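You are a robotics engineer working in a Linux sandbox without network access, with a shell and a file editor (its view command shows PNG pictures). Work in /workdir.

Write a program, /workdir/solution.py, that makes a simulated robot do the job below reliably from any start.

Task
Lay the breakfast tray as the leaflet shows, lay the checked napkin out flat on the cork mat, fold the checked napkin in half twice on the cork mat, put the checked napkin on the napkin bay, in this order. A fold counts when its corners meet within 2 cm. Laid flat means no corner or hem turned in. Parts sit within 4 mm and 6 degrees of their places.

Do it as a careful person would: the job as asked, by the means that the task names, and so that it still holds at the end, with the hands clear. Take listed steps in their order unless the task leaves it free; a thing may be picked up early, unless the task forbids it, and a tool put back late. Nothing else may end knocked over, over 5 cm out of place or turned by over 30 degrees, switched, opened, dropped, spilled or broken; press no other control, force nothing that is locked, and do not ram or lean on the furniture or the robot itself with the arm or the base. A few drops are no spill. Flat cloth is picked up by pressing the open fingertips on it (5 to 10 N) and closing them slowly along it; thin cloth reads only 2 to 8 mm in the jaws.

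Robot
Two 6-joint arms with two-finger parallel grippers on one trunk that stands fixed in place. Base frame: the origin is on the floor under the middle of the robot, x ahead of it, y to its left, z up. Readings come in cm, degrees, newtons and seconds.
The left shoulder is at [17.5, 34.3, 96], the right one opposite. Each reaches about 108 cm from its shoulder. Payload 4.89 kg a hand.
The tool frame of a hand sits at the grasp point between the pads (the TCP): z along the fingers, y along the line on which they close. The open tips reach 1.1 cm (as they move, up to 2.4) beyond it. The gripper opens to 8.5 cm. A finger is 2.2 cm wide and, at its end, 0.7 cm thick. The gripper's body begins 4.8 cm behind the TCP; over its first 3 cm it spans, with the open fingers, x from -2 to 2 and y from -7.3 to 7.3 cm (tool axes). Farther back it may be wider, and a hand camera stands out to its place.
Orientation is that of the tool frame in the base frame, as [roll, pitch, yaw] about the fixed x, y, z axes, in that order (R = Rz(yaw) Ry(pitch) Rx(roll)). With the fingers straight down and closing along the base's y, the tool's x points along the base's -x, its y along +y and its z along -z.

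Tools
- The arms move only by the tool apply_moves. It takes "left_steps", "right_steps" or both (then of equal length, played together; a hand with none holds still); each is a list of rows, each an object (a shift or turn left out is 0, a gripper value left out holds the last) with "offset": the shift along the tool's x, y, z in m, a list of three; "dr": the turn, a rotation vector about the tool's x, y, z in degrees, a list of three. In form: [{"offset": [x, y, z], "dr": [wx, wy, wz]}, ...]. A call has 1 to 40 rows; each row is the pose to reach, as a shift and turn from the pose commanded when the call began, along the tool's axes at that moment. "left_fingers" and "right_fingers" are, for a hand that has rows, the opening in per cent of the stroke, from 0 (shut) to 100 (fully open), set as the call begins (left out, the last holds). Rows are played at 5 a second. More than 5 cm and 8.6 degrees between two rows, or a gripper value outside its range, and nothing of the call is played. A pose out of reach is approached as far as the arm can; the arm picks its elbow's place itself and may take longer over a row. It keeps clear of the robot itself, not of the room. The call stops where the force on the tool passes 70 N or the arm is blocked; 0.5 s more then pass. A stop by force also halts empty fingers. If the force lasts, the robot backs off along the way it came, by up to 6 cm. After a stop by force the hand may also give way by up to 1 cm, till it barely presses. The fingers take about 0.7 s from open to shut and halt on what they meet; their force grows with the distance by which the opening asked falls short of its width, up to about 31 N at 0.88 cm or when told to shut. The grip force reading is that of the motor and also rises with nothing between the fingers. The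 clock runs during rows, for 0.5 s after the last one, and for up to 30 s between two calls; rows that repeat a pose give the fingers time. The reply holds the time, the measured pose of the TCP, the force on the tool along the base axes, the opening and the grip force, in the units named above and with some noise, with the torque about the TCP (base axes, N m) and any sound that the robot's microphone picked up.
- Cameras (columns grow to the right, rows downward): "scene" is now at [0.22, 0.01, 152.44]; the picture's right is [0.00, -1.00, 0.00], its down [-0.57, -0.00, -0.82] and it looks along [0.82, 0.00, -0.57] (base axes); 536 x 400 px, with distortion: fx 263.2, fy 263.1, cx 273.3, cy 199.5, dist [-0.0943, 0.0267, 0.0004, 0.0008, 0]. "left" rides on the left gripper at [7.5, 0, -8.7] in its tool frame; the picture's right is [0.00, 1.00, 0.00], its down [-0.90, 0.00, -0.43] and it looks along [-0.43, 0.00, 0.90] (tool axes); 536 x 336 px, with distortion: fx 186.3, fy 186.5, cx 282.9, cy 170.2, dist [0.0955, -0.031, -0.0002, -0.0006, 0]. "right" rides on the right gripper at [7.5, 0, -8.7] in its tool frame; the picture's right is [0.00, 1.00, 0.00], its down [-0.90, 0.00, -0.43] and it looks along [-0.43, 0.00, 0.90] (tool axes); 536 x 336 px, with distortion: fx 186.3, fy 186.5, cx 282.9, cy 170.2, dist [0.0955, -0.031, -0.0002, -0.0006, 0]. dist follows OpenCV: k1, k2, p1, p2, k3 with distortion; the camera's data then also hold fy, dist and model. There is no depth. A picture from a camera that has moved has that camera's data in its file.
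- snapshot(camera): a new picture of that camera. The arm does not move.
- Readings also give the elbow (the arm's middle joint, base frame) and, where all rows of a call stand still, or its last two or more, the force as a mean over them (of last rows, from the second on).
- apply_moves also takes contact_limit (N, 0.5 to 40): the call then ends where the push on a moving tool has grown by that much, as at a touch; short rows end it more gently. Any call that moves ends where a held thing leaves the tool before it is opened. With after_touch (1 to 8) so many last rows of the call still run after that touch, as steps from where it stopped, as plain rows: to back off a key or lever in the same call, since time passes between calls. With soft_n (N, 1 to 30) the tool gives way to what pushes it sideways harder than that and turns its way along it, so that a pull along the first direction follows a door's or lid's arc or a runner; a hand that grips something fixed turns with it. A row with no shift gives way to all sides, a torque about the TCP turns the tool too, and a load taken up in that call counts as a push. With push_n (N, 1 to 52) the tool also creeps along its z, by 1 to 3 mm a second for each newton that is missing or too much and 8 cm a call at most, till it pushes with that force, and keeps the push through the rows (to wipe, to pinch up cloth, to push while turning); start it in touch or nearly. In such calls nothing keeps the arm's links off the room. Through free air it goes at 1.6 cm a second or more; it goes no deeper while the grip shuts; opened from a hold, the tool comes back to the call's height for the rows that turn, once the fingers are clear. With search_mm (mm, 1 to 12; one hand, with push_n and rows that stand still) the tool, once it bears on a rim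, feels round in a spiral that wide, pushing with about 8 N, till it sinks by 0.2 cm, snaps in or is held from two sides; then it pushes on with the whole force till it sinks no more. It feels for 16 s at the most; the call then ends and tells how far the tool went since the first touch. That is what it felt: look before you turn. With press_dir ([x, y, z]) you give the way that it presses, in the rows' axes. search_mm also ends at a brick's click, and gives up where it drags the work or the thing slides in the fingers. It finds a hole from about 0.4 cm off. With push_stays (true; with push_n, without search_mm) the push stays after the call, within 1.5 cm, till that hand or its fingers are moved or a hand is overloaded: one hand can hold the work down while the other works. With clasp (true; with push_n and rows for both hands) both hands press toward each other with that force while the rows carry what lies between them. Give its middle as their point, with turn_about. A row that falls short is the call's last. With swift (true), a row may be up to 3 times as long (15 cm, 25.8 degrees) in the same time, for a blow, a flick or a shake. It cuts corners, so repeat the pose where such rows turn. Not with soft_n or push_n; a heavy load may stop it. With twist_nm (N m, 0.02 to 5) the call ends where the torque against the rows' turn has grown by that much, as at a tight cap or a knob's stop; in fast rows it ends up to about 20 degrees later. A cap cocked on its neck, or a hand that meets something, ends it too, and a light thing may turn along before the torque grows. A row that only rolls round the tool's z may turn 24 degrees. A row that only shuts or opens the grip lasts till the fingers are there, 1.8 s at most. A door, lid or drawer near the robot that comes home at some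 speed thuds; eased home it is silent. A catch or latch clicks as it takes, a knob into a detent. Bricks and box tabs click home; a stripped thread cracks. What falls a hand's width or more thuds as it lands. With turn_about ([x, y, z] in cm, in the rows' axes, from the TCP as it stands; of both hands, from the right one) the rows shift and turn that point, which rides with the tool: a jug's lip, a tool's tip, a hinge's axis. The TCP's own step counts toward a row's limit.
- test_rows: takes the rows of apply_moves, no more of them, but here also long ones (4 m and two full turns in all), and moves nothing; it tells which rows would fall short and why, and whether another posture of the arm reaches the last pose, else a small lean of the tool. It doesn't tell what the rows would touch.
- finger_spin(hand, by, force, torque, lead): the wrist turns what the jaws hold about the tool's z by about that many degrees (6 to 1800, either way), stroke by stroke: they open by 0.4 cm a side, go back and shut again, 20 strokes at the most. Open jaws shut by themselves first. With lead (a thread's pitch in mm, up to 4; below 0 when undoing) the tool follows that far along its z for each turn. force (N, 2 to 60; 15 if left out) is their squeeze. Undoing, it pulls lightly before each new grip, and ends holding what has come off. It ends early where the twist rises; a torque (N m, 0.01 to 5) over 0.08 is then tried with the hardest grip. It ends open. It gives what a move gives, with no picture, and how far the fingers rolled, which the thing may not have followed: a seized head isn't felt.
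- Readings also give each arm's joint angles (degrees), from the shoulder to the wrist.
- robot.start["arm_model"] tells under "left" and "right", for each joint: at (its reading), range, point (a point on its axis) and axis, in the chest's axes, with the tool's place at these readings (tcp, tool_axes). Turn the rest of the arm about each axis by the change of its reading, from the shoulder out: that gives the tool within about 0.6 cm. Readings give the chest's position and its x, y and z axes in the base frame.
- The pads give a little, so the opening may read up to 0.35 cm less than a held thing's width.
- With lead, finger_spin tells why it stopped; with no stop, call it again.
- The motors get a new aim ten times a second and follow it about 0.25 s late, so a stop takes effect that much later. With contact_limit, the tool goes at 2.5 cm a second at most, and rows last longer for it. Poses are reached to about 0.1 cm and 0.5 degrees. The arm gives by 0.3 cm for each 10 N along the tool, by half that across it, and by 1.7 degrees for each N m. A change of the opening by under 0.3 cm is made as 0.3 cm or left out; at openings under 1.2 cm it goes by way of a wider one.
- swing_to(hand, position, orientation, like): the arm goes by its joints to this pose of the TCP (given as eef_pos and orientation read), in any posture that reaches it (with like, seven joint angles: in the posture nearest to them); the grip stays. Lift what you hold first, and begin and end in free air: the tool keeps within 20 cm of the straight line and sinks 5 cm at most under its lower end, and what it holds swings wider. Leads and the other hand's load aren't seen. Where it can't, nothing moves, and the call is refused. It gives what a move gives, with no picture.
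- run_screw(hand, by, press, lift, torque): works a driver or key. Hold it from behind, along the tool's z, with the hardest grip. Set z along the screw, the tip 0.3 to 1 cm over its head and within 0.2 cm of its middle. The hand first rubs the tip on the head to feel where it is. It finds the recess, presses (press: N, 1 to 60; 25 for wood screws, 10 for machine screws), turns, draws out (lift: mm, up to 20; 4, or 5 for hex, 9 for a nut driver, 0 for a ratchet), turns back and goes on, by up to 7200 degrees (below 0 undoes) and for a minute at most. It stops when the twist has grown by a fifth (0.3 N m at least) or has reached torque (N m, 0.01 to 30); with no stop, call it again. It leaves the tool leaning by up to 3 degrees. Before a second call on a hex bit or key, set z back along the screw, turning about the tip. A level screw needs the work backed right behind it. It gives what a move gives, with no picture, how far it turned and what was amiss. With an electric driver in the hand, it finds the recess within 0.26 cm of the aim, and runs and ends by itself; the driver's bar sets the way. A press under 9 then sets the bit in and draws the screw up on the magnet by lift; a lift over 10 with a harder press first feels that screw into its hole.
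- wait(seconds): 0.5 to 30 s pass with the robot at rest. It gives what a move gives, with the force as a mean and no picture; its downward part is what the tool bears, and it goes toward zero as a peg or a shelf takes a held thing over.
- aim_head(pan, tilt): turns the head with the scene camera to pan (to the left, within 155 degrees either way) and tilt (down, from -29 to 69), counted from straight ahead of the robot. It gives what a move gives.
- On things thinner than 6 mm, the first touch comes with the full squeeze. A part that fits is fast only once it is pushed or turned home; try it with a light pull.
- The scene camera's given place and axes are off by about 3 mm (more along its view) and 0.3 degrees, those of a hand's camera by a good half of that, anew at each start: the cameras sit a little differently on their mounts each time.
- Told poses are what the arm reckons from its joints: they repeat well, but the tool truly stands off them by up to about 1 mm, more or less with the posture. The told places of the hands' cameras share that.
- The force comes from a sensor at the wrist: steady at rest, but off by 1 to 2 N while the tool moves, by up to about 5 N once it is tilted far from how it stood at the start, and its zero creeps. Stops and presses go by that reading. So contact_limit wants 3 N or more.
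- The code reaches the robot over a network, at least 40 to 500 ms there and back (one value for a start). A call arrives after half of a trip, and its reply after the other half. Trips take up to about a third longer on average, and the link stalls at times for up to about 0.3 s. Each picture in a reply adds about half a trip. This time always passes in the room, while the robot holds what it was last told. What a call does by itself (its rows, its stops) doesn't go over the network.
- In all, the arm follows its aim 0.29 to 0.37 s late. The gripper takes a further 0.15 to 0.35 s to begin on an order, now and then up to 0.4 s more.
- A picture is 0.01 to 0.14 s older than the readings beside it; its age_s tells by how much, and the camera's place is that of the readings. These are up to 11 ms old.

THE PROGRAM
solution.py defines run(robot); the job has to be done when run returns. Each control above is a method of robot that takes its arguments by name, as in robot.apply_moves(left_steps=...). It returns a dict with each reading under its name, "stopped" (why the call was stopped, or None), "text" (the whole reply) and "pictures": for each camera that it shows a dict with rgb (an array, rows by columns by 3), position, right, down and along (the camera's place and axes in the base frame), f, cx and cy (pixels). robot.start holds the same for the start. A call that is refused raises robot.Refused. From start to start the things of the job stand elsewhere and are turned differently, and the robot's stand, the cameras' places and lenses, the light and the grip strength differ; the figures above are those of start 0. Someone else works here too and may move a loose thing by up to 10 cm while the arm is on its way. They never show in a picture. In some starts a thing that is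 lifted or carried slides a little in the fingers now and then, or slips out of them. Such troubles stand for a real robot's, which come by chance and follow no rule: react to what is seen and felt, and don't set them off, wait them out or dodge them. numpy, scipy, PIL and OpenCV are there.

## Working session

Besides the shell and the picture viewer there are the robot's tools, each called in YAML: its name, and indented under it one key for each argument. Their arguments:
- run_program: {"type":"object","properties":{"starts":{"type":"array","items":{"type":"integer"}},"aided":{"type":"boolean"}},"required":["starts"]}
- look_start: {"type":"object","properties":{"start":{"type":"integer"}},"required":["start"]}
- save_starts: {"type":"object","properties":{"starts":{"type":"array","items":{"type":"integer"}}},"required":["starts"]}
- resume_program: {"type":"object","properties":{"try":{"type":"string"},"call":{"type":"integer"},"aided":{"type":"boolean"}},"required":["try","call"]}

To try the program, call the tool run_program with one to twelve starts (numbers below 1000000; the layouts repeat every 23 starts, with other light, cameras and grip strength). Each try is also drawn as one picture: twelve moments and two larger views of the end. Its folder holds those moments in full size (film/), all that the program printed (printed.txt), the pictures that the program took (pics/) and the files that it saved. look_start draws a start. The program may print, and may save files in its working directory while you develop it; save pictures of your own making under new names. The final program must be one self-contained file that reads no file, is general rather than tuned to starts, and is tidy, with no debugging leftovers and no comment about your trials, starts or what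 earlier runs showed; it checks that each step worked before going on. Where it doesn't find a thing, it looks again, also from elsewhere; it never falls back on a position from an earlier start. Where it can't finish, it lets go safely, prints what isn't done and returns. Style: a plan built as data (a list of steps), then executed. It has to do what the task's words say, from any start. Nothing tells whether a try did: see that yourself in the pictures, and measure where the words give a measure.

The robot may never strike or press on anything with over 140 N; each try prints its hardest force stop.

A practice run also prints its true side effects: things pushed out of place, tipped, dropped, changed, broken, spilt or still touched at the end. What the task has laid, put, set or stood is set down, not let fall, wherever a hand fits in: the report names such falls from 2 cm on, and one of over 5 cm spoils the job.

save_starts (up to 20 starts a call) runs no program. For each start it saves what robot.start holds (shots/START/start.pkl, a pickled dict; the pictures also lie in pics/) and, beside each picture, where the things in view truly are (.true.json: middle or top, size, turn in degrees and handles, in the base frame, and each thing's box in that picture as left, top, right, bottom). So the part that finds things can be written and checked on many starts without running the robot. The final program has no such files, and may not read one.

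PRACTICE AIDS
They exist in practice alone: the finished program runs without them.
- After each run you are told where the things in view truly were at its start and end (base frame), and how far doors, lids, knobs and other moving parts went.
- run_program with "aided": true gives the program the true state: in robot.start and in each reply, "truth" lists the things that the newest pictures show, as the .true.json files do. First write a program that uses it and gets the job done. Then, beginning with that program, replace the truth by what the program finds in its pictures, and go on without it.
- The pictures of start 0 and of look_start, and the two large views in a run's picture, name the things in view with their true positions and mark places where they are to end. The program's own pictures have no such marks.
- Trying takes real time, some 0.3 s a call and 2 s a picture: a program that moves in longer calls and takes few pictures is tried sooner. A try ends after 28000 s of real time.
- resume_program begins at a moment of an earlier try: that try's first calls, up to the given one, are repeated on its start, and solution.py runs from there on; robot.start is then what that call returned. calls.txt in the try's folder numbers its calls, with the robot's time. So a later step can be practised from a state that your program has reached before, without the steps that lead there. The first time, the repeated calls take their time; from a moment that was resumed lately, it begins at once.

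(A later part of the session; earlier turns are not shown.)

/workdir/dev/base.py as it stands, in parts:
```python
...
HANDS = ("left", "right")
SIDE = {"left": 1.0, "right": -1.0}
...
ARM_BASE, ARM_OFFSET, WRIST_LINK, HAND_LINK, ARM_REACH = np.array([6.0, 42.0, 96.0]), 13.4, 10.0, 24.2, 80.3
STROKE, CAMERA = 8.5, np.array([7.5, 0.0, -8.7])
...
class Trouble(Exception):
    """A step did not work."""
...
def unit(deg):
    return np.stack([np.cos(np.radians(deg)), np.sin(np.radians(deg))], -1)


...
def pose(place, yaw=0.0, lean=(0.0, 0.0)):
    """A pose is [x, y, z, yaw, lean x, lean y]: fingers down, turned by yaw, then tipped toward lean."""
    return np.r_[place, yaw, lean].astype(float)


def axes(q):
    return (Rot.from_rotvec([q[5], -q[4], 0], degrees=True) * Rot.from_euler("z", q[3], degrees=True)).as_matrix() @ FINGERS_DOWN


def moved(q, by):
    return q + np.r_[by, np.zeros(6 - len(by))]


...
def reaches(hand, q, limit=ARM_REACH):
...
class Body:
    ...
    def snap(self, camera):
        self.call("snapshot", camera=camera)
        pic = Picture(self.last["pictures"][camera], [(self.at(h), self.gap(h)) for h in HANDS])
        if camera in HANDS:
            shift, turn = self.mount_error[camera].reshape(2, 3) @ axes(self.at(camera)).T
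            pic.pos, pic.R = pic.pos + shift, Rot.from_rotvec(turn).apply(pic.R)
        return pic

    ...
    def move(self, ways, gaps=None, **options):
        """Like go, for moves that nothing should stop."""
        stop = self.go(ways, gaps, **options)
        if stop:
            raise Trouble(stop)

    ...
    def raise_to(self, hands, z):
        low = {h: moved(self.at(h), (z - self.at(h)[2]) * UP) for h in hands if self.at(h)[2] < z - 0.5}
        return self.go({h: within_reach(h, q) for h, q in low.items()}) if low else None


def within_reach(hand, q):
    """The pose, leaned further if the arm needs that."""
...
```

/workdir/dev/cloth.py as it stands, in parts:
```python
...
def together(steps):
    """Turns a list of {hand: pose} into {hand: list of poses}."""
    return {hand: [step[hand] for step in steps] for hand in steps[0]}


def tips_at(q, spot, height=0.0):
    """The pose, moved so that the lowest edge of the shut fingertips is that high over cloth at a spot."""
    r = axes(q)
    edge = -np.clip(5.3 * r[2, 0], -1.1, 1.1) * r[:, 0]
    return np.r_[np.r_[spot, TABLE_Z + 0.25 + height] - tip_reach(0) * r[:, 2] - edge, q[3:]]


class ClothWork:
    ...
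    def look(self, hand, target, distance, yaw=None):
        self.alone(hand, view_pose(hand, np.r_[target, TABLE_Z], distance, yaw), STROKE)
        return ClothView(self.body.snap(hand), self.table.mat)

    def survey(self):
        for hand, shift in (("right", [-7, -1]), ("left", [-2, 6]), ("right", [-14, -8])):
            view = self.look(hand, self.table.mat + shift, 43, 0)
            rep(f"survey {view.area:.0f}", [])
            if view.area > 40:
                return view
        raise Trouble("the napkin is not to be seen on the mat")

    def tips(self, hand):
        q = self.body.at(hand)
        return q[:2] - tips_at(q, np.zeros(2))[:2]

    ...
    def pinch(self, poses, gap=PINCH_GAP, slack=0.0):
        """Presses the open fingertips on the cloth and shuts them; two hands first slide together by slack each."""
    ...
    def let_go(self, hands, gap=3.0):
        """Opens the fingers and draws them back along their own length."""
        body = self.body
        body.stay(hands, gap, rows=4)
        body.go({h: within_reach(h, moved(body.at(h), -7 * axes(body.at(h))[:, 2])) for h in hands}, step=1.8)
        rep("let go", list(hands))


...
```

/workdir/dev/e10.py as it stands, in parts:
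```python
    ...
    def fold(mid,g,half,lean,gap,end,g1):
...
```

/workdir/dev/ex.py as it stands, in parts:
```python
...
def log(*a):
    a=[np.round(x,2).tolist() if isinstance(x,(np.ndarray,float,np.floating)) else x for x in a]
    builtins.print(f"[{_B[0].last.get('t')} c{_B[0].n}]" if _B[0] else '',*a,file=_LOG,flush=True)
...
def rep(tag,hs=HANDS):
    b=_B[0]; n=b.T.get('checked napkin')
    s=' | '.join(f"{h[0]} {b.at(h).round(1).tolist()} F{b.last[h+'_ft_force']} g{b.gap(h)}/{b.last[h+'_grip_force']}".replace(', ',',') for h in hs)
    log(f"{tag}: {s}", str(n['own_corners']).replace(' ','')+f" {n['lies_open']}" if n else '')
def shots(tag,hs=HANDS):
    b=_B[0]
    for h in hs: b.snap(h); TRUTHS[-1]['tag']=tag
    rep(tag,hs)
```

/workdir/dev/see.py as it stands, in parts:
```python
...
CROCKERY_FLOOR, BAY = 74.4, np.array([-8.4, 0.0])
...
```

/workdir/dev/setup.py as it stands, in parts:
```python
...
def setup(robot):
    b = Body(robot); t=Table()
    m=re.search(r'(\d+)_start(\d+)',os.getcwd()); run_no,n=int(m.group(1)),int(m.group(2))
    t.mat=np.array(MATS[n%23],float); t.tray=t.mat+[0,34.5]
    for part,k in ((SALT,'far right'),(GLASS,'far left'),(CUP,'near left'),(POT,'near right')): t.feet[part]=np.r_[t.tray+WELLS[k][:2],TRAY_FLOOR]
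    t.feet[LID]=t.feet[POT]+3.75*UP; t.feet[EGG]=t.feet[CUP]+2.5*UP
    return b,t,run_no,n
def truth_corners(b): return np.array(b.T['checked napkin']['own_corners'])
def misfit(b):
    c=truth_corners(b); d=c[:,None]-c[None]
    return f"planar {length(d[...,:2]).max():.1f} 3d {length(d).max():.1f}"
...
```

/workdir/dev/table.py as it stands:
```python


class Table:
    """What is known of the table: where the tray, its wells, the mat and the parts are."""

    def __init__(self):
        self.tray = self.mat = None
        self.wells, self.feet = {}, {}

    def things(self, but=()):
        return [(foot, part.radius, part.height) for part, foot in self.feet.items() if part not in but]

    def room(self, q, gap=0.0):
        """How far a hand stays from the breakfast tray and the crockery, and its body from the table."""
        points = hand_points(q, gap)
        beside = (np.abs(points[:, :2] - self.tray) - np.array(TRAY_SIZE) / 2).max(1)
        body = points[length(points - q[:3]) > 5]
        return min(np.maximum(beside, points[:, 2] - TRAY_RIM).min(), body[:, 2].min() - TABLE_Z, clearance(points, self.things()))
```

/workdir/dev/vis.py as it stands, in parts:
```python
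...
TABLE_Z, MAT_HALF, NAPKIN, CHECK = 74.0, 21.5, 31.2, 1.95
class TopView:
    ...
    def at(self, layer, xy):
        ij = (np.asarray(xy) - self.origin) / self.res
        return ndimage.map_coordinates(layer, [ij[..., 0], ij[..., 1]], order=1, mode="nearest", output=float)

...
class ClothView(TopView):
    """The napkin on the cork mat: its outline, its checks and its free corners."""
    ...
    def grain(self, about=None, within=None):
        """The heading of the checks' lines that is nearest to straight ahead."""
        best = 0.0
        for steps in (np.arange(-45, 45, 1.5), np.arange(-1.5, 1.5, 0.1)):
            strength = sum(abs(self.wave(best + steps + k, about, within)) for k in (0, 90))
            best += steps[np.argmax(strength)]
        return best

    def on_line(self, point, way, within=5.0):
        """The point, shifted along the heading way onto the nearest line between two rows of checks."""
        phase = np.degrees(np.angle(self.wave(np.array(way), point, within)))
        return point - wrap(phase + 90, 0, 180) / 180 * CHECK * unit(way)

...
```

```bash
cd /workdir/dev; cat see.py tray.py ex.py setup.py e23.py e24.py e15.py; cat mk.sh lg.sh sm.sh t8.py
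```

```text
# ---------------------------------------------------------------- seeing the trays and the crockery

TRAY_SIZE, TRAY_FLOOR, TRAY_RIM, WELL_TOP = (38.0, 21.0), 74.6, 75.8, 75.0
MAT_SIZE = (2 * MAT_HALF, 2 * MAT_HALF)
CROCKERY_FLOOR, BAY = 74.4, np.array([-8.4, 0.0])

# Ranges of redness, yellowness and brightness (see Picture.tint).
COLOURS = {"green": [(-0.55, -0.16), (-0.12, 0.4), (-1.2, 0.3)],
           "white": [(0.10, 0.27), (-0.28, -0.05), (-0.3, 1.5)],
           "red": [(0.62, 1.4), (-0.15, 0.3), (-1.0, 0.8)],
           "marmalade": [(0.6, 1.4), (0.3, 1.8), (-2.0, -0.2)],
           "pale blue": [(-0.15, 0.06), (-0.31, -0.13), (-1.5, 0.8)],
           "shell": [(0.39, 0.56), (0.07, 0.27), (-0.5, 0.6)]}


@dataclass(eq=False)
class Part:
    """A round thing. Rings are (height over its foot, radius)."""
    name: str
    outline: list       # rings that span its silhouette
    rims: list          # rings that show as edges from above
    patches: list       # rings with their colour
    grip: tuple         # where it is held: height, width, and depth between the fingers

    @property
    def height(self):
        return max(z for z, _ in self.outline)

    @property
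    def radius(self):
        return max(r for _, r in self.outline)


EGG_RINGS = [(2.55 - (2.55 if a < 90 else 3.05) * unit(a)[0], 2.15 * unit(a)[1]) for a in range(45, 181, 9)]
GLASS = Part("juice glass", [(0, 2.38), (7.5, 2.8)], [(7.5, 2.8)], [(1.5, 1.6, "green"), (6, 2, "green")], (7.0, 5.6, 2.8))
SALT = Part("salt shaker", [(0, 1.4), (0.4, 1.5), (2, 1.48), (5.7, 1.25), (6.5, 0.7)], [],
            [(1, 0.9, "white"), (2.5, 0.9, "white")], (3.2, 2.9, 1.0))
POT = Part("marmalade pot", [(0, 2.35), (4.4, 2.4)], [(4.4, 2.4), (4.4, 1.95)],
           [(4.4, 2.18, "red"), (3.8, 0.9, "marmalade")], (3.4, 4.8, 1.2))
CUP = Part("egg cup", [(0, 1.9), (3.8, 2.35)], [(3.8, 2.35), (3.8, 1.95)],
           [(3.8, 2.15, "pale blue"), (3.5, 1.1, "pale blue")], (3.7, 4.7, 1.5))
LID = Part("marmalade pot lid", [(0.6, 2.45), (0.9, 2.45), (2.9, 0.6)], [],
           [(0.9, 1.9, "red"), (1.2, 1.0, "red"), (2.4, 0.3, "red")], (2.3, 1.5, 0.6))
EGG = Part("boiled egg", EGG_RINGS, [], [(2.7, 1.6, "shell"), (4, 0.7, "shell")], (2.55, 4.3, 0.5))
PARTS = (SALT, GLASS, CUP, POT, EGG, LID)

# The wells of the breakfast tray: place from the tray's middle, and radius.
WELLS = {"far left": (14.25, 4.75, 2.52), "far right": (14.62, -5.27, 1.63),
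         "near left": (5.65, 4.95, 2.05), "near right": (6.05, -5.03, 2.55)}


def find_board(pic, size, around, within, step):
    """The middle of a wooden or cork rectangle on the green table, or None."""
    half = np.array(size) / 2
    places = np.r_[around[:2], TABLE_Z + 0.3] + grid(half + within + 3, step)
    pixels = pic.project(places)
    red, yellow, _ = np.moveaxis(pic.sample(pic.tint, pixels), -1, 0)
    warm = ramp(red, 0.15, 0.28) * ramp(yellow, -0.5, -0.3) * pic.shows(pixels)
    green = ramp(np.hypot(red, yellow), 0.22, 0.12) * pic.shows(pixels)

    def total(layer, grown):
        box = 2 * np.round((half + grown) / step).astype(int) + 1
        return ndimage.uniform_filter(layer, box, mode="constant") * box.prod()

    def band(layer, inner, outer):
        return (total(layer, outer) - total(layer, inner)) / (total(np.ones_like(layer), outer) - total(np.ones_like(layer), inner)).max()

    score = band(warm - green, -2, 0) + band(green - warm, 0, 2) + band(warm - green, -half.min(), 0)
    best = np.unravel_index(np.argmax(score), score.shape)
    return places[best][:2] if score[best] > 1.5 else None


def find_well(pic, near, radius):
    """The middle of an empty well's rim, or None."""
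    rays = circle(1.0)
    middle = np.r_[near[:2], WELL_TOP]
    for slack in (1.0, 0.6):
        points = middle + rays[:, None] * (radius + np.arange(slack, -slack, -0.03))[:, None]
        pixels = pic.project(points)
        slope = length(ndimage.gaussian_filter1d(pic.sample(pic.log, pixels), 1.5, axis=1, order=1))
        edges = (slope == ndimage.maximum_filter1d(slope, 5, axis=1)) & (slope > 0.45 * slope.max(1, keepdims=True))
        edges[:, :2] = False
        rim = points[np.arange(len(rays)), edges.argmax(1), :2][pic.shows(pixels).all(1) & edges.any(1)]
        if len(rim) < 36:
            return None
        fit = optimize.least_squares(lambda c: length(rim - c[:2]) - c[2], np.r_[middle[:2], radius], loss="cauchy", f_scale=0.06)
        middle[:2] = fit.x[:2]
    return middle if np.median(np.abs(fit.fun)) < 0.08 and abs(fit.x[2] - radius) < 0.2 else None


def colour_match(pic, part, feet):
    """How well the picture has the part's colours if it stands at each of these places (0 to 1)."""
    shares = []
    for z, radius, colour in part.patches:
        pixels = pic.project(feet[..., None, :] + circle(radius, z, 10))
        low, high = np.array(COLOURS[colour]).T
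        tint = pic.sample(pic.tint, pixels)
        match = ramp(np.maximum(low - tint, tint - high).max(-1), 0.06, 0.0)
        shares.append((match * pic.shows(pixels)).mean(-1))
    return np.prod(shares, axis=0) ** (1 / len(shares))


def contour(pic, part, foot):
    """Points of the part that show as edges, from its foot, and the edges' normals in the picture."""
    cloud = np.vstack([circle(r, z) for z, r in part.outline])
    hull = cloud[cv2.convexHull(pic.project(foot + cloud).astype(np.float32), returnPoints=False).ravel()]
    points, normals = [], []
    for loop in [hull] + [circle(r, z) for z, r in part.rims]:
        loop = np.vstack([loop, loop[:1]])
        run = np.r_[0, np.cumsum(length(np.diff(pic.project(foot + loop), axis=0)))]
        loop = np.stack([np.interp(np.linspace(0, run[-1], 48, endpoint=False), run, c) for c in loop.T], -1)
        along = pic.project(foot + np.roll(loop, 1, 0)) - pic.project(foot + np.roll(loop, -1, 0))
        points.append(loop)
        normals.append(along[:, ::-1] * [1, -1] / (length(along)[:, None] + 1e-9))
    return np.vstack(points), np.vstack(normals)


def edge_match(pic, part, foot, offsets):
    """How sharply the part's edges show if it stands at each offset from foot (0 to 1)."""
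    points, normals = contour(pic, part, foot)
    pixels = pic.project(foot + offsets[..., None, :] + points)
    step = length(pic.sample(pic.log, pixels + normals) - pic.sample(pic.log, pixels - normals))
    shown = pic.shows(pixels)
    return (step / (step + 0.4) * shown).sum(-1) / np.maximum(shown.sum(-1), 0.6 * len(points))


def find_part(pic, part, around, within):
    """Where the part stands upright, at the height of around: (foot, score), or None."""
    feet = around + grid(within, 0.4)
    match = ndimage.gaussian_filter(colour_match(pic, part, feet), 0.8)
    peaks = np.flatnonzero((match == ndimage.maximum_filter(match, 5)) & (match > 0.3))
    found = []
    for foot in feet.reshape(-1, 3)[peaks[np.argsort(-match.ravel()[peaks])][:8]]:
        for half, step in ((1.2, 0.12), (0.16, 0.02)):
            offsets = grid(half, step).reshape(-1, 3)
            score = edge_match(pic, part, foot, offsets)
            if step > 0.1:
                score *= colour_match(pic, part, foot + offsets) ** 0.5
            foot = foot + offsets[np.argmax(score)]
        found.append((foot, score.max() * colour_match(pic, part, foot) ** 0.5))
    return max(found, key=lambda f: f[1], default=None)


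# ---------------------------------------------------------------- laying the tray

HOVER_Z, JAW_ROOM, EGG_RING = 86.5, 1.8, 0.3
SEAT_IN = {CUP: 2.0, POT: 3.9}      # height of the foot of what sits in these, over their own foot


class TrayWork:
    """The left hand's work with the crockery."""

    def __init__(self, body, table):
        self.body, self.table = body, table

    def travel(self, q, gap=STROKE):
        """Goes to a pose that is above all the crockery."""
        self.body.raise_to(["left"], HOVER_Z)
        self.body.move({"left": q}, {"left": gap}, rest=2)

    def view(self, target, distance, yaw=None):
        self.travel(view_pose("left", np.r_[target[:2], WELL_TOP], distance, yaw))
        return self.body.snap("left")

    def find_boards(self):
        body, table = self.body, self.table
        body.move({h: pose([42, 62 * SIDE[h], 104]) for h in HANDS})
        for pan, tilt in ((0, 42), (20, 35), (-20, 35), (0, 55)):
            body.call("aim_head", pan=pan, tilt=tilt)
            pic = body.snap("scene")
            tray, mat = (find_board(pic, size, [85, 5], np.array([25, 55]), 0.5) for size in (TRAY_SIZE, MAT_SIZE))
            if tray is not None and mat is not None:
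                break
        else:
            raise Trouble("the breakfast tray and the cork mat are not to be seen")
        pic = self.view(tray - [4, 5], 45, 0)
        table.tray, table.mat = (find_board(pic, size, rough, 4, 0.25) for size, rough in ((TRAY_SIZE, tray), (MAT_SIZE, mat)))
        if table.tray is None or table.mat is None:
            raise Trouble("the hand's camera does not find the tray and the mat again")

    def measure_wells(self):
        """Sights the wells from several sides, and solves for their places and for how the camera sits on the hand."""
        body, table = self.body, self.table
        middle = table.tray + np.mean(list(WELLS.values()), 0)[:2]
        ahead, sightings = radial("left", middle), []
        for distance, turn in ((30, 0), (20, -50), (20, 50), (20, 0)):
            pic = self.view(middle, distance, ahead + turn)
            r = axes(body.at("left"))
            for k, well in enumerate(WELLS.values()):
                seen = find_well(pic, table.tray + well[:2], well[2])
                if seen is not None:
                    ray = seen - pic.pos
                    onto = np.eye(3) - np.outer(ray, UP) / ray[2]
                    effect = onto @ np.hstack([r, np.cross(r.T, ray).T])
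                    sightings.append((k, seen, effect, 20 / length(ray)))
        if len({k for k, *_ in sightings}) < len(WELLS):
            raise Trouble("not every well of the tray is to be seen")

        def misfit(x):
            off = [(seen + effect @ x[:6] - np.r_[x[6:].reshape(-1, 2)[k], 0])[:2] * weight for k, seen, effect, weight in sightings]
            return np.r_[np.ravel(off) / 0.05, x[:3] / 0.17, x[3:6] / np.radians(0.2)]

        first = np.ravel([table.tray + well[:2] for well in WELLS.values()])
        fit = optimize.least_squares(misfit, np.r_[np.zeros(6), first], loss="soft_l1")
        body.mount_error["left"] += fit.x[:6]
        table.wells = {name: np.r_[xy, TRAY_FLOOR] for name, xy in zip(WELLS, fit.x[6:].reshape(-1, 2))}
        log("mount", fit.x[:3], np.degrees(fit.x[3:6]), len(sightings), "rms", np.std(fit.fun[:-6]) * 0.05, "wells", np.array(list(table.wells.values()))[:, :2])

    def sight(self, pic, part, around, within, least=0.3):
        found = find_part(pic, part, around, within)
        log("  sight", part.name, found[0] if found else None, found[1] if found else 0)
        if found is None or found[1] < least:
            return None
        self.table.feet[part] = found[0]
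        return found[0]

    def take_stock(self, parts):
        """Looks for parts beside the tray, from other sides too if one of them is not seen."""
        area, missing = self.table.tray + [0, 25], list(parts)
        for shift, distance, yaw in (([-4, -2], 38, 0), ([8, -2], 26, -30), ([-10, -2], 26, 30), ([0, -14], 36, 0)):
            pic = self.view(area + shift, distance, yaw)
            missing = [part for part in missing if self.sight(
                pic, part, np.r_[area + [0, shift[1]], CROCKERY_FLOOR + EGG_RING * (part is EGG)], (26, 17)) is None]
            if not missing:
                return
        for part in missing:
            self.table.feet.pop(part, None)

    @staticmethod
    def holding(part, foot, yaw, tilt):
        height, width, depth = part.grip
        q = pose(foot + height * UP, yaw, tilt * unit(yaw))
        return moved(q, (depth - tip_reach(width)) * axes(q)[:, 2])

    def grips(self, part, foot, seat, base):
        """Poses to take the part and to set it down, with one lean, as clear of the other things as may be."""
        things, gap = self.table.things(but=(part, base)), part.grip[1] + JAW_ROOM

        def best(place, tilt):
            options = [(-np.inf, None)]
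            for turn in range(-90, 91, 10):
                q = self.holding(part, place, radial("left", place) + turn, tilt)
                if reaches("left", q) and reaches("left", np.r_[q[:2], HOVER_Z, q[3:]]):
                    options.append((min(1.5, clearance(hand_points(q, gap), things)) - abs(turn) / 150, q))
            return max(options, key=lambda o: o[0])

        pairs = [(best(foot, tilt), best(seat, tilt), tilt) for tilt in range(0, 41, 4)]
        take, put, _ = max(pairs, key=lambda p: p[0][0] + p[1][0] - p[2] / 25)
        if take[1] is None or put[1] is None:
            raise Trouble(f"the {part.name} is out of reach")
        log("  grips", take[1], take[0], put[1], put[0])
        return take[1], put[1]

    def pick(self, part, seat, base):
        """Takes the part; returns the pose at which it then sits on its seat."""
        body, feet = self.body, self.table.feet
        gap = min(STROKE, part.grip[1] + JAW_ROOM)
        for _ in range(4):
            if part not in feet:
                self.take_stock([part])
            if part not in feet:
                raise Trouble(f"the {part.name} is not to be found")
            expected = feet.pop(part)
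            take, put = self.grips(part, expected, seat, base)
            self.travel(np.r_[take[:2], HOVER_Z, take[3:]])
            foot = self.sight(body.snap("left"), part, expected, 11)
            if foot is not None and length(foot - expected) < 0.8:
                break
        else:
            raise Trouble(f"the {part.name} does not stay where it is seen")
        take = moved(take, foot - expected)
        body.move({"left": np.r_[take[:2], max(HOVER_Z - 2, take[2]), take[3:]]}, {"left": gap}, rest=3)
        if body.go({"left": take}, step=0.5, rest=1, contact_limit=5):
            raise Trouble(f"the fingers met something on the way to the {part.name}")
        seen = self.sight(body.snap("left"), part, foot, 1.5, 0.2)
        if seen is None or length(seen - foot) > 0.6:
            raise Trouble(f"the {part.name} is no longer between the fingers")
        aside = axes(take)[:, 0] * [1, 1, 0]
        askew = ((seen + foot) / 2 - foot - body.at("left")[:3] + take[:3]) @ aside / length(aside) ** 2
        body.stay(["left"], 0, rows=5)
        rep("gripped", ["left"])
        if abs(body.gap("left") - part.grip[1]) > 0.7:
            raise Trouble(f"the {part.name} is not in the grip")
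        del feet[part]
        return moved(put, -askew * axes(put)[:, 0] * [1, 1, 0] + (body.at("left")[2] - take[2]) * UP), foot

    def carry(self, part, foot, put, seat):
        """Brings the part over its seat, no higher than it takes to clear the rims and the other things."""
        body, things = self.body, self.table.things()
        take = body.at("left")
        for z in np.arange(max(TRAY_RIM + 1.3, seat[2] + 2.2), HOVER_Z, 0.5):
            way = [moved(take, (z - foot[2]) * UP), moved(put, (z - seat[2]) * UP)]
            mix = np.linspace(0, 1, 25)
            load = np.vstack([np.r_[foot[:2] + s * (seat - foot)[:2], z] + circle(part.radius, 0, 12) for s in mix])
            hand = np.vstack([hand_points(way[0] + s * (way[1] - way[0]), part.grip[1]) for s in mix])
            if clearance(np.vstack([load, hand]), things) > 1.0:
                break
        log("  carry at", z)
        body.move({"left": [way[0], way[0], way[1]]}, step=2.5, rest=1)
        rep("carried", ["left"])

    def set_down(self, part, put, base):
        body = self.body
        body.move({"left": moved(put, 2.0 * UP)}, step=2, rest=1)
        if not body.go({"left": moved(put, -1.0 * UP)}, step=0.2, contact_limit=3.5):
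            raise Trouble(f"the {part.name} met nothing at its place")
        body.stay(["left"], rows=2)
        high = body.at("left")[2] - put[2]
        rep(f"touched {high:.2f}", ["left"])
        if high > 0.2 and part is not EGG:
            body.stay(["left"], rows=3, push_n=8, search_mm=4, press_dir=(-axes(put)[2]).tolist())
            rep(f"searched {body.at('left')[2] - put[2]:.2f} " + body.last["text"][:0], ["left"])
        body.stay(["left"], min(STROKE, part.grip[1] + JAW_ROOM), rows=5)

    def seat_of(self, place):
        if place in SEAT_IN:
            return self.table.feet[place] + SEAT_IN[place] * UP
        return self.table.wells[place]

    def lay(self, part, place):
        body = self.body
        seat, base = self.seat_of(place), place if place in SEAT_IN else None
        put, foot = self.pick(part, seat, base)
        self.carry(part, foot, put, seat)
        self.set_down(part, put, base)
        self.travel(np.r_[put[:2], max(HOVER_Z, seat[2] + part.height + 4), put[3:]])
        seen = self.sight(body.snap("left"), part, seat, 4, 0.2)
        t = body.T.get(part.name)
        log("LAID", part.name, None if seen is None else seen - seat, t and (t["centre"], t["tilt"], t["foot_top_z"]))
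        if seen is None or length(seen - seat) > 0.25:
            raise Trouble(f"the {part.name} does not sit in its place")

import time, json, builtins, traceback
_LOG=open('log.txt','w')
_B=[None]
def log(*a):
    a=[np.round(x,2).tolist() if isinstance(x,(np.ndarray,float,np.floating)) else x for x in a]
    builtins.print(f"[{_B[0].last.get('t')} c{_B[0].n}]" if _B[0] else '',*a,file=_LOG,flush=True)
TRUTHS=[]
_init=Body.__init__
def init_log(self,robot):
    _init(self,robot); _B[0]=self; self.n=0; self.T={t['name']:t for t in robot.start.get('truth') or []}
Body.__init__=init_log
_call=Body.call
def call_log(self,c,**a):
    self.n+=1
    _call(self,c,**a)
    self.T.update({t['name']:t for t in self.last.get('truth') or []})
    if c!='snapshot' and self.last['stopped']: log('   stop:',self.last['stopped'][:110])
Body.call=call_log
_snap=Body.snap
def snap_log(self,cam):
    p=_snap(self,cam)
    TRUTHS.append(dict(cam=cam,n=self.n,t=self.last.get('t'),truth=self.last.get('truth'),gap={h:self.gap(h) for h in HANDS},q={h:self.at(h).tolist() for h in HANDS}))
    json.dump(TRUTHS,open('truths.json','w'))
    return p
Body.snap=snap_log
_go=Body.go
def go_log(self,ways,*a,**k):
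    r=_go(self,ways,*a,**k)
    if r=='the arm fell short': log('   SHORT',{h:(np.atleast_2d(w)[-1].round(1).tolist(),self.at(h).round(1).tolist()) for h,w in ways.items()},[l for l in self.last['text'].split('\n') if ':' not in l[:26]][:2])
    return r
Body.go=go_log
def rep(tag,hs=HANDS):
    b=_B[0]; n=b.T.get('checked napkin')
    s=' | '.join(f"{h[0]} {b.at(h).round(1).tolist()} F{b.last[h+'_ft_force']} g{b.gap(h)}/{b.last[h+'_grip_force']}".replace(', ',',') for h in hs)
    log(f"{tag}: {s}", str(n['own_corners']).replace(' ','')+f" {n['lies_open']}" if n else '')
def shots(tag,hs=HANDS):
    b=_B[0]
    for h in hs: b.snap(h); TRUTHS[-1]['tag']=tag
    rep(tag,hs)

import os,re
def setup(robot):
    b = Body(robot); t=Table()
    m=re.search(r'(\d+)_start(\d+)',os.getcwd()); run_no,n=int(m.group(1)),int(m.group(2))
    t.mat=np.array(MATS[n%23],float); t.tray=t.mat+[0,34.5]
    for part,k in ((SALT,'far right'),(GLASS,'far left'),(CUP,'near left'),(POT,'near right')): t.feet[part]=np.r_[t.tray+WELLS[k][:2],TRAY_FLOOR]
    t.feet[LID]=t.feet[POT]+3.75*UP; t.feet[EGG]=t.feet[CUP]+2.5*UP
    return b,t,run_no,n
def truth_corners(b): return np.array(b.T['checked napkin']['own_corners'])
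def misfit(b):
    c=truth_corners(b); d=c[:,None]-c[None]
    return f"planar {length(d[...,:2]).max():.1f} 3d {length(d).max():.1f}"
MATS=[[85, -7], [85, -12], [85, -7], [85, -17], [85, -12], [85, -7], [90, -12], [85, -17], [85, -12], [85, -7], [85, -7], [85, -12], [85, -12], [85, -2], [85, -7], [90, -12], [85, -7], [85, -7], [85, 3], [85, -17], [85, -7], [85, -17], [85, -2]]

import os,re
def run(robot):
    b = Body(robot); t=Table()
    b.snap('scene')
    t.mat=np.array(b.T['napkin bay']['top'])[:2]+[8.4,-34.5]; t.tray=t.mat+[0,34.5]
    for part,k in ((SALT,'far right'),(GLASS,'far left'),(CUP,'near left'),(POT,'near right')): t.feet[part]=np.r_[t.tray+WELLS[k][:2],TRAY_FLOOR]
    t.feet[LID]=t.feet[POT]+3.75*UP; t.feet[EGG]=t.feet[CUP]+2.5*UP
    m=re.search(r'start(\d+)',os.getcwd()); n=int(m.group(1)) if m else int(robot.start['pictures']['left']['f']*1000)
    log('variant',os.getcwd(),n,'two',n%2,'across',n//2%2)
    try:
        Spreading(b,t).spread(); rep('FLAT',[])
        w=Folding(b,t); w.fold_once(); w.fold_again(n%2); w.to_bay(n//2%2)
    except Exception: log(traceback.format_exc()); print(traceback.format_exc()[-200:])
def run(robot):
    b,t,r,n=setup(robot); w=Spreading(b,t); log(time.strftime('%X'))
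    try:
        v=w.survey(); q=v.quad(); C=truth_corners(b)
        for k,h in ((3,'right'),(0,'left')):
            c=C[np.argmin(length(C[:,:2]-q.tips[k]))][:2]; i=q.inward[k]
            p=leaning(h,np.r_[c,TABLE_Z+6],wrap(heading(i)+90,radial(h,c),180),True)
            at=lambda s,z: tips_at(p,c+s*i,z)
            w.alone(h,within_reach(h,at(3,8)),0)
            for s,f in ((0.8,8),(0.8,30),(2.0,30)):
                b.move({h:[at(3.5,2),at(3.5,0.1),at(s,0.1)]},step=0.8)
                b.stay([h],rows=14,push_n=f); b.snap(h); rep(f'pressed {s} {f}',[h])
                b.move({h:at(s,3)},rest=2); b.snap(h); rep('after',[h])
    except Exception: log(traceback.format_exc())
    log(time.strftime('%X'))

def run(robot):
    b = Body(robot); t=Table(); w=TrayWork(b,t)
    try:
        w.find_boards(); w.measure_wells(); w.take_stock(PARTS)
        for part,place in [(SALT,'far right'),(GLASS,'far left'),(CUP,'near left'),(POT,'near right'),(EGG,CUP),(LID,POT)]:
            for k in range(3):
                try:
                    w.lay(part,place); break
                except Trouble as e:
                    log('TROUBLE',str(e)); print(e)
                    if 'does not sit' in str(e) and part in t.feet: break
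                    b.stay(['left'],part.grip[1]+1.8,rows=4)
        w.view(t.tray+[10,0],26)
    except Exception: print(traceback.format_exc()[-400:])
#!/bin/bash
cd /workdir/dev
cat "$@" > /workdir/solution.py
python3 -m py_compile /workdir/solution.py
#!/bin/bash
# lg.sh rundir : compact log
sed -E 's/ F\[[^]]*\]//g; s/,-?[0-9.]+,-?[0-9.]+,-?[0-9.]+\] g/] g/g' /workdir/runs/$1/log.txt | cut -c1-${2:-300}
#!/bin/bash
# sm.sh run pattern starts... : filtered log
r=$1; p=$2; shift; shift
for s in "$@"; do echo "== $s"; grep -E "$p" /workdir/runs/${r}_start$s/log.txt | sed -E 's/ F\[[^]]*\]//g; s/np\.float64\(([^)]*)\)/\1/g; s/,-?[0-9.]+,-?[0-9.]+,-?[0-9.]+\] g/] g/g; s/, /,/g' | cut -c1-${W:-200}; done
"""t8.py out cols run:lo:hi ... : top views of hand pictures taken from high up"""
from ut import *
ims=[]
for d in sys.argv[3:]:
    d,lo,hi=d.split(':')
    for p in runpics('/workdir/runs/'+d):
        if int(lo)<=p.t['n']<=int(hi) and p.pos[2]>float(os.environ.get('Z',102)):
            v=ClothView(p,p.M[:2],half=27.0,res=0.17)
            n=p.T.get('checked napkin')
            ims.append(draw(v,v.corners(),n and n['own_corners'],name=f"s{p.start} c{p.t['n']} {p.t['cam'][0]} {v.area:.0f}"))
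save(sys.argv[1],tile(ims,int(sys.argv[2])))
```

```bash
cd /workdir/dev; cat > e25.py <<'EOF'

def test(b, ways):
    opt={}
    for hand, poses in ways.items():
        q0=b.at(hand); r0=axes(q0)
        opt[hand+"_steps"]=[{"offset":(r0.T@(q[:3]-q0[:3])/100).tolist(),"dr":Rot.from_matrix(r0.T@axes(q)).as_rotvec(degrees=True).tolist()} for q in poses]
    try: return b.robot.test_rows(**opt)['text']
    except b.robot.Refused as e: return 'REFUSED '+str(e)
def run(robot):
    b,t,r,n=setup(robot)
    b.move({'left':pose([60,20,95]),'right':pose([75,-30,95],90)})
    first=True
    for mat in ([85,-17],[85,-7],[85,3],[90,-12]):
      mat=np.array(mat,float)
      for name,way,ryaw,lean in (('A',0,0,13),('B',0,0,7),('C',-20,180,10),('D',-20,180,5),('E',-20,180,0),('F',-45,180,5),('G',-45,180,0)):
        yc=np.clip(-10,mat[1]-3,mat[1]+3); c=np.array([mat[0]-10.2-way/9,yc])
        def pair(c,z,way,tilt=0):
            return {h:tips_at(pose(np.zeros(3),way+(ryaw if h=='right' else 0),SIDE[h]*lean*unit(way)+tilt*unit(way+90)),c-SIDE[h]*6.2*unit(way),z) for h in HANDS}
        e=np.array([mat[0]-18,yc])
        w=[{'left':moved(pair(c,12,way)['left'],[-8,14,0]),'right':moved(pair(c,12,way)['right'],[0,-14,0])},pair(c,7,way),pair(c,0,way),pair(c,8,way),pair(c,14,(way-90)/2),pair(c,16,-90),pair(e+[22,0],15,-90,10),pair(e+[10,0],6.6,-90,25),pair(e,1,-90,35)]
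        txt=test(b,together(w))
        log(mat,name,[int(all(reaches(h,s[h]) for h in HANDS)) for s in w],txt.replace('\n',' | ')[:700])
EOF
./mk.sh base.py vis.py see.py ex.py table.py cloth.py fold.py setup.py e25.py
```

```text
(no output)
```

run_program:
  starts: [4]
  aided: true

```text
start 4: the program ran to its end; ended at 10 s after 29 calls; force stops 0; side effects: none; picture: runs/035_start4/film.png
truly, at the start (base frame, cm): juice glass middle [98.1, 48.2, 78.2], turned 1.0 degrees; salt shaker middle [93.2, 41.6, 77.6], turned 1.0 degrees; marmalade pot middle [87.6, 48.2, 76.6], turned 1.0 degrees; egg cup middle [77.4, 48.4, 76.3], turned 1.0 degrees; marmalade pot lid middle [82.2, 42.2, 75.8], turned 1.0 degrees; boiled egg middle [70.7, 42.3, 77.5], turned 1.0 degrees; checked napkin middle [82.1, -15.5, 75.8], its own corners [[75.9, -15.2, 74.1], [84.4, -24.1, 74.2], [94.5, -18.2, 74.1], [78.9, -3.4, 74.1]], 26% lying open; cork mat top [85.0, -12.0, 74.0], turned -90.0 degrees; napkin bay top [76.6, 22.5, 74.6], turned -90.0 degrees
truly, at the end (base frame, cm): juice glass middle [98.1, 48.2, 78.2], turned 1.0 degrees; salt shaker middle [93.2, 41.6, 77.6], turned 1.0 degrees; marmalade pot middle [87.6, 48.2, 76.6], turned 1.0 degrees; egg cup middle [77.4, 48.4, 76.3], turned 1.0 degrees; marmalade pot lid middle [82.2, 42.2, 75.8], turned 1.0 degrees; boiled egg middle [70.7, 42.3, 77.5], turned 1.0 degrees; checked napkin middle [82.1, -15.5, 75.8], its own corners [[75.9, -15.2, 74.1], [84.4, -24.1, 74.2], [94.5, -18.2, 74.1], [78.9, -3.4, 74.1]], 26% lying open; cork mat top [85.0, -12.0, 74.0], turned -90.0 degrees; napkin bay top [76.6, 22.5, 74.6], turned -90.0 degrees; breakfast tray middle [85.0, 22.5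, 74.9], turned -90.0 degrees; crockery tray middle [84.7, 45.5, 75.0], turned -89.0 degrees
```

```bash
cd /workdir; cut -c1-520 runs/035_start4/log.txt
```

```text
[4.1 c1] [85.0, -17.0] A [1, 1, 1, 1, 1, 1, 0, 1, 1] right hand would fall short: row 6, 7 (row 6: joint 6 at its end (1 is at the shoulder); short by 1.4 cm and 88.0 degrees; another posture of the arm reaches the last pose)
[4.1 c1] [85.0, -17.0] B [1, 1, 1, 1, 1, 1, 0, 1, 1] left hand would fall short: row 2, 3, 7 (row 2: the arm would meet the other arm; short by 2.4 cm and 0.0 degrees; another posture of the arm reaches the last pose) | right hand would fall short: row 2, 3, 6, 7 (row 2: the arm would meet the other arm; short by 1.1 cm and 0.0 degrees; another posture of the arm reaches the last pose)
[4.1 c1] [85.0, -17.0] C [1, 1, 1, 1, 1, 1, 0, 1, 1] every row is in reach
[4.1 c1] [85.0, -17.0] D [1, 1, 1, 1, 1, 1, 0, 1, 1] left hand would fall short: row 4, 7 (row 4: the arm would meet the other arm; short by 5.1 cm and 0.0 degrees; another posture of the arm reaches the last pose) | right hand would fall short: row 3 (row 3: the arm would meet the other arm; short by 6.4 cm and 0.0 degrees; another posture of the arm reaches the last pose)
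[4.1 c1] [85.0, -17.0] E [1, 1, 1, 1, 1, 1, 0, 1, 1] left hand would fall short: row 2, 3, 7 (row 2: the arm would meet the other arm; short by 1.2 cm and 0.0 degrees; another posture of the arm reaches the last pose) | right hand would fall short: row 2, 3 (row 2: the arm would meet the other arm; short by 1.2 cm and 0.0 degrees; another posture of the arm reaches the last pose)
[4.1 c1] [85.0, -17.0] F [1, 1, 1, 1, 1, 1, 0, 1, 1] left hand would fall short: row 7 (row 7: joint 3 at its end (1 is at the shoulder); short by 2.9 cm and 3.0 degrees; another posture of the arm reaches the last pose)
[4.1 c1] [85.0, -17.0] G [1, 1, 1, 1, 1, 0, 0, 1, 1] left hand would fall short: row 7 (row 7: joint 3 at its end (1 is at the shoulder); short by 5.6 cm and 7.0 degrees; another posture of the arm reaches the last pose)
[4.1 c1] [85.0, -7.0] A [1, 1, 1, 1, 1, 1, 1, 1, 1] right hand would fall short: row 6, 7 (row 6: joint 6 at its end (1 is at the shoulder); short by 1.3 cm and 85.0 degrees; another posture of the arm reaches the last pose)
[4.1 c1] [85.0, -7.0] B [1, 1, 1, 1, 1, 1, 0, 1, 1] left hand would fall short: row 2, 3 (row 2: the arm would meet the other arm; short by 1.7 cm and 0.0 degrees; another posture of the arm reaches the last pose) | right hand would fall short: row 2, 3, 6, 7 (row 2: the arm would meet the other arm; short by 1.2 cm and 0.0 degrees; another posture of the arm reaches the last pose)
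[4.1 c1] [85.0, -7.0] C [1, 1, 1, 1, 1, 1, 1, 1, 1] every row is in reach
[4.1 c1] [85.0, -7.0] D [1, 1, 1, 1, 1, 1, 0, 1, 1] every row is in reach
[4.1 c1] [85.0, -7.0] E [1, 1, 1, 1, 1, 1, 0, 1, 1] every row is in reach
[4.1 c1] [85.0, -7.0] F [1, 1, 1, 1, 1, 1, 0, 1, 1] every row is in reach
[4.1 c1] [85.0, -7.0] G [1, 1, 1, 1, 1, 1, 0, 1, 1] every row is in reach
[4.1 c1] [85.0, 3.0] A [1, 0, 1, 0, 1, 1, 1, 1, 1] right hand would fall short: row 6, 7 (row 6: joint 6 at its end (1 is at the shoulder); short by 1.2 cm and 77.0 degrees; another posture of the arm reaches the last pose)
[4.1 c1] [85.0, 3.0] B [1, 1, 1, 1, 1, 1, 1, 1, 1] left hand would fall short: row 2, 3 (row 2: the arm would meet the other arm; short by 1.1 cm and 0.0 degrees; another posture of the arm reaches the last pose) | right hand would fall short: row 6, 7 (row 6: joint 6 at its end (1 is at the shoulder); short by 1.2 cm and 77.0 degrees; another posture of the arm reaches the last pose)
[4.1 c1] [85.0, 3.0] C [1, 1, 1, 1, 1, 1, 1, 1, 1] every row is in reach
[4.1 c1] [85.0, 3.0] D [1, 1, 1, 1, 1, 1, 1, 1, 1] every row is in reach
[4.1 c1] [85.0, 3.0] E [1, 1, 1, 1, 1, 1, 1, 1, 1] left hand would fall short: row 2, 3, 4 (row 2: the arm would meet the other arm; short by 0.5 cm and 0.0 degrees; another posture of the arm reaches the last pose) | right hand would fall short: row 4 (row 4: the arm would meet the other arm; short by 5.9 cm and 0.0 degrees; another posture of the arm reaches the last pose)
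[4.1 c1] [85.0, 3.0] F [1, 1, 1, 1, 1, 1, 1, 1, 1] every row is in reach
[4.1 c1] [85.0, 3.0] G [1, 1, 1, 1, 1, 1, 1, 1, 1] every row is in reach
[4.1 c1] [90.0, -12.0] A [1, 0, 1, 0, 1, 1, 0, 1, 1] left hand would fall short: row 7 (row 7: joint 3 at its end (1 is at the shoulder); short by 3.4 cm and 2.0 degrees; another posture of the arm reaches the last pose) | right hand would fall short: row 6, 7 (row 6: joint 6 at its end (1 is at the shoulder); short by 1.3 cm and 86.0 degrees; another posture of the arm reaches the last pose)
[4.1 c1] [90.0, -12.0] B [1, 1, 1, 1, 1, 1, 0, 1, 1] left hand would fall short: row 2, 3, 7 (row 2: the arm would meet the other arm; short by 1.8 cm and 0.0 degrees; another posture of the arm reaches the last pose) | right hand would fall short: row 2, 3, 6, 7 (row 2: the arm would meet the other arm; short by 1.2 cm and 0.0 degrees; another posture of the arm reaches the last pose)
[4.1 c1] [90.0, -12.0] C [1, 1, 1, 0, 1, 1, 0, 1, 1] left hand would fall short: row 7 (row 7: joint 3 at its end (1 is at the shoulder); short by 4.9 cm and 5.0 degrees; another posture of the arm reaches the last pose)
[4.1 c1] [90.0, -12.0] D [1, 1, 1, 1, 1, 1, 0, 1, 1] left hand would fall short: row 7 (row 7: joint 3 at its end (1 is at the shoulder); short by 6.8 cm and 6.0 degrees; another posture of the arm reaches the last pose)
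[4.1 c1] [90.0, -12.0] E [1, 1, 1, 1, 1, 0, 0, 1, 1] left hand would fall short: row 7 (row 7: joint 3 at its end (1 is at the shoulder); short by 8.8 cm and 8.0 degrees; another posture of the arm reaches the last pose)
[4.1 c1] [90.0, -12.0] F [1, 1, 1, 1, 1, 0, 0, 1, 1] left hand would fall short: row 7 (row 7: joint 3 at its end (1 is at the shoulder); short by 8.8 cm and 11.0 degrees; another posture of the arm reaches the last pose)
[4.1 c1] [90.0, -12.0] G [1, 1, 1, 1, 0, 0, 0, 1, 1] left hand would fall short: row 6, 7 (row 6: joint 3 at its end (1 is at the shoulder); short by 1.2 cm and 8.0 degrees; another posture of the arm reaches the last pose)
```

```bash
cd /workdir/dev; cp fold.py fold_old2.py; cat > fold.py <<'EOF'


# ---------------------------------------------------------------- folding the napkin

@dataclass
class Hold:
    """How two hands hold the cloth along a line: half their distance, their lean toward each other, the pinch's width."""
    half: float
    splay: float
    gap: float

    def poses(self, centre, height, way, tilt=0.0):
        """The line runs across the heading way; the fingers lean that way by tilt, or more if the arms need it."""
        for lean in np.arange(tilt, 71, 2.0):
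            poses = {h: tips_at(pose(np.zeros(3), way - 90 * SIDE[h], lean * unit(way) - SIDE[h] * self.splay * unit(way + 90)),
                                centre + SIDE[h] * self.half * unit(way + 90), height) for h in HANDS}
            if all(reaches(h, q, ARM_REACH - 0.3) for h, q in poses.items()):
                return poses
        raise Trouble(f"the arms do not reach the napkin at {centre.round()}, {height}")


SHEET, STRIP, SQUARE = Hold(13.3, 0.0, 3.4), Hold(6.1, 10.0, 7.8), Hold(5.8, 8.0, 4.2)
STRIP_WAY = -20.0


class Folding(ClothWork):
    def take_line(self, hold, middle, way, on_checks=True):
        """Pinches the cloth at two points of a line, and lifts it a little."""
        body = self.body
        body.raise_to(HANDS, TABLE_Z + 11)
        body.move({h: within_reach(h, moved(q, [-4, 10 * SIDE[h], 0])) for h, q in hold.poses(middle, 11, way).items()}, {h: STROKE for h in HANDS})
        body.move(hold.poses(middle, 6, way), rest=1)
        poses = hold.poses(middle, 0, way)
        for h, q in poses.items():
            spot = middle + SIDE[h] * (hold.half - 1) * unit(way + 90)
            if on_checks:
                shift = ClothView(body.snap(h), self.table.mat, spot, 12, 0.07).on_line(spot, way, 4) - spot
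                log("line", spot, shift)
                poses[h] = moved(q, shift)
        self.pinch(poses, hold.gap)

    def lay_out(self, hold, end, way, hang, drag, floor=0.0):
        """Draws the hanging cloth down and back along way, so that it trails flat behind the fingers."""
        slope = [(hang + drag + 2.5, hang + 1.1, 15), (0.8 * hang + 0.65 * drag, 0.83 * hang, 20),
                 (0.55 * hang + 0.3 * drag, 0.47 * hang, 28), (0.3 * hang, 2.2, 35), (0, 1.0, 35)]
        steps = [hold.poses(end + s * unit(way), floor + z, way, tilt) for s, z, tilt in slope]
        self.body.move(steps[0], step=2.5, rest=3)
        shots("hung")
        self.body.move(together(steps[1:]), step=2, rest=1)
        rep("laid")
        self.let_go(HANDS, 1.8)

    def fold_once(self):
        body, mat = self.body, self.table.mat
        view = self.survey()
        way = view.grain()
        middle = view.on_line(view.on_line(view.middle, way, 12), way + 90, 12)
        self.take_line(SHEET, middle, way)
        body.move(together([SHEET.poses(middle, z, way) for z in (3, 10, 15)]), step=3)
        centre = np.array([mat[0] - 8, np.clip(-10, mat[1] - 3, mat[1] + 3)])
        self.lay_out(SHEET, centre - 6.3 * unit(STRIP_WAY), STRIP_WAY, 13.9, 7.0)

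    def fold_again(self):
        body, mat = self.body, self.table.mat
        view = self.survey()
        quad, way = view.quad(), view.grain() + 90
        rep(f"STRIP {view.area:.0f} {way:.1f} {quad.sides.round(1)} {quad.short.round(1)} {quad.middle - mat}", [])
        middle = view.on_line(quad.middle, way, 12)
        self.take_line(STRIP, middle, way)
        body.move(together([STRIP.poses(middle, 3, way), STRIP.poses(middle, 8, way), STRIP.poses(middle, 13, way - 15),
                            STRIP.poses(middle, 14, way / 2 - 8), STRIP.poses(middle, 14, 0, 8)]), step=3)
        self.lay_out(STRIP, np.array([mat[0] - 13, np.clip(0, mat[1] - 10, mat[1] + 10)]), 0.0, 11.7, 6.0)

    def to_bay(self, gap, inset):
        body, mat = self.body, self.table.mat
        view = self.look("right", np.array([mat[0] - 9, np.clip(0, mat[1] - 10, mat[1] + 10)]), 27, 0)
        quad, way = view.quad(), view.grain()
        rep(f"SQUARE {misfit(body)} {view.area:.0f} {way:.1f} {quad.sides.round(1)} {quad.short.round(1)} {quad.middle - mat}", [])
        hold = Hold(SQUARE.half, SQUARE.splay, gap)
        middle = quad.tips[1:3].mean(0) + inset * unit(way)
        self.take_line(hold, middle, way, False)
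        hang = NAPKIN / 2 - inset - gap / 2
        bay = self.table.tray + BAY
        body.move(together([hold.poses(middle + [s, 0], z, way, tilt) for s, z, tilt in ((0, 3, 0), (2, 8, 8), (7, 14, 15), (10, hang + 3.5, 15))]), step=2.5)
        body.move(together([hold.poses(np.array([bay[0] + 6, y]), hang + 3.5, 0, 15) for y in np.linspace(middle[1], bay[1], 4)[1:]]), step=2.5, rest=1)
        self.lay_out(hold, bay + [NAPKIN / 4 - hang - 0.5, 0], 0.0, hang, 1.5, 0.9)
        view = self.look("left", bay, 24, 0)
        rep(f"END {misfit(body)} {truth_corners(body).mean(0)[:2] - bay}", [])
EOF
cat > t10.py <<'EOF'
import re
src=''.join(open(f).read() for f in 'base.py vis.py see.py table.py cloth.py fold.py'.split())
exec(src)
for mat in ([85,-17],[85,-12],[85,-7],[85,-2],[85,3],[90,-12]):
    mat=np.array(mat,float); bay=mat+[-8.4,34.5]
    def tl(hold,c,z,way,t=0):
        try: return int(round(hold.poses(np.array(c,float),z,way,t)['left'][4:]@unit(way)))
        except Trouble: return None
    def lay(hold,end,way,hang,drag,floor=0):
        slope = [(hang + drag + 2.5, hang + 1.1, 15), (0.8 * hang + 0.65 * drag, 0.83 * hang, 20),(0.55 * hang + 0.3 * drag, 0.47 * hang, 28), (0.3 * hang, 2.2, 35), (0, 1.0, 35)]
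        return [tl(hold,end+s*unit(way),floor+z,way,t) for s,z,t in slope]
    c=np.array([mat[0]-8,np.clip(-10,mat[1]-3,mat[1]+3)])
    print(mat,'f1',[tl(SHEET,mat+[-4,-2],z,0) for z in (0,6,11,15)],lay(SHEET,c-6.3*unit(-20),-20,13.9,7),'f2',[tl(STRIP,c,z,w) for z,w in ((0,70),(6,70),(11,70),(13,55),(14,27),(14,0))],
      lay(STRIP,np.array([mat[0]-13,np.clip(0,mat[1]-10,mat[1]+10)]),0,11.7,6),'bay',lay(SQUARE,bay+[7.8-11.9-.5,0],0,11.9,1.5,.9))
EOF
python3 t10.py
```

```text
[ 85. -17.] f1 [0, 0, 0, 2] [37, 20, 28, 35, 35] f2 [0, 0, 0, 0, 0, 0] [15, 20, 28, 35, 35] bay [19, 20, 28, 35, 35]
[ 85. -12.] f1 [0, 0, 0, 0] [31, 20, 28, 35, 35] f2 [0, 0, 0, 0, 0, 0] [15, 20, 28, 35, 35] bay [29, 20, 28, 35, 35]
[85. -7.] f1 [0, 0, 0, 0] [31, 20, 28, 35, 35] f2 [0, 0, 0, 0, 0, 0] [15, 20, 28, 35, 35] bay [43, 24, 28, 35, 35]
[85. -2.] f1 [0, 0, 0, 0] [25, 20, 28, 35, 35] f2 [0, 0, 0, 0, 0, 0] [15, 20, 28, 35, 35] bay [None, 40, 28, 35, 35]
[85.  3.] f1 [0, 0, 0, 0] [21, 20, 28, 35, 35] f2 [0, 0, 0, 0, 0, 0] [15, 20, 28, 35, 35] bay [None, None, None, 35, 35]
[ 90. -12.] f1 [0, 2, 4, 6] [47, 22, 28, 35, 35] f2 [0, 0, 4, 0, 0, 0] [19, 20, 28, 35, 35] bay [47, 26, 28, 35, 35]
```

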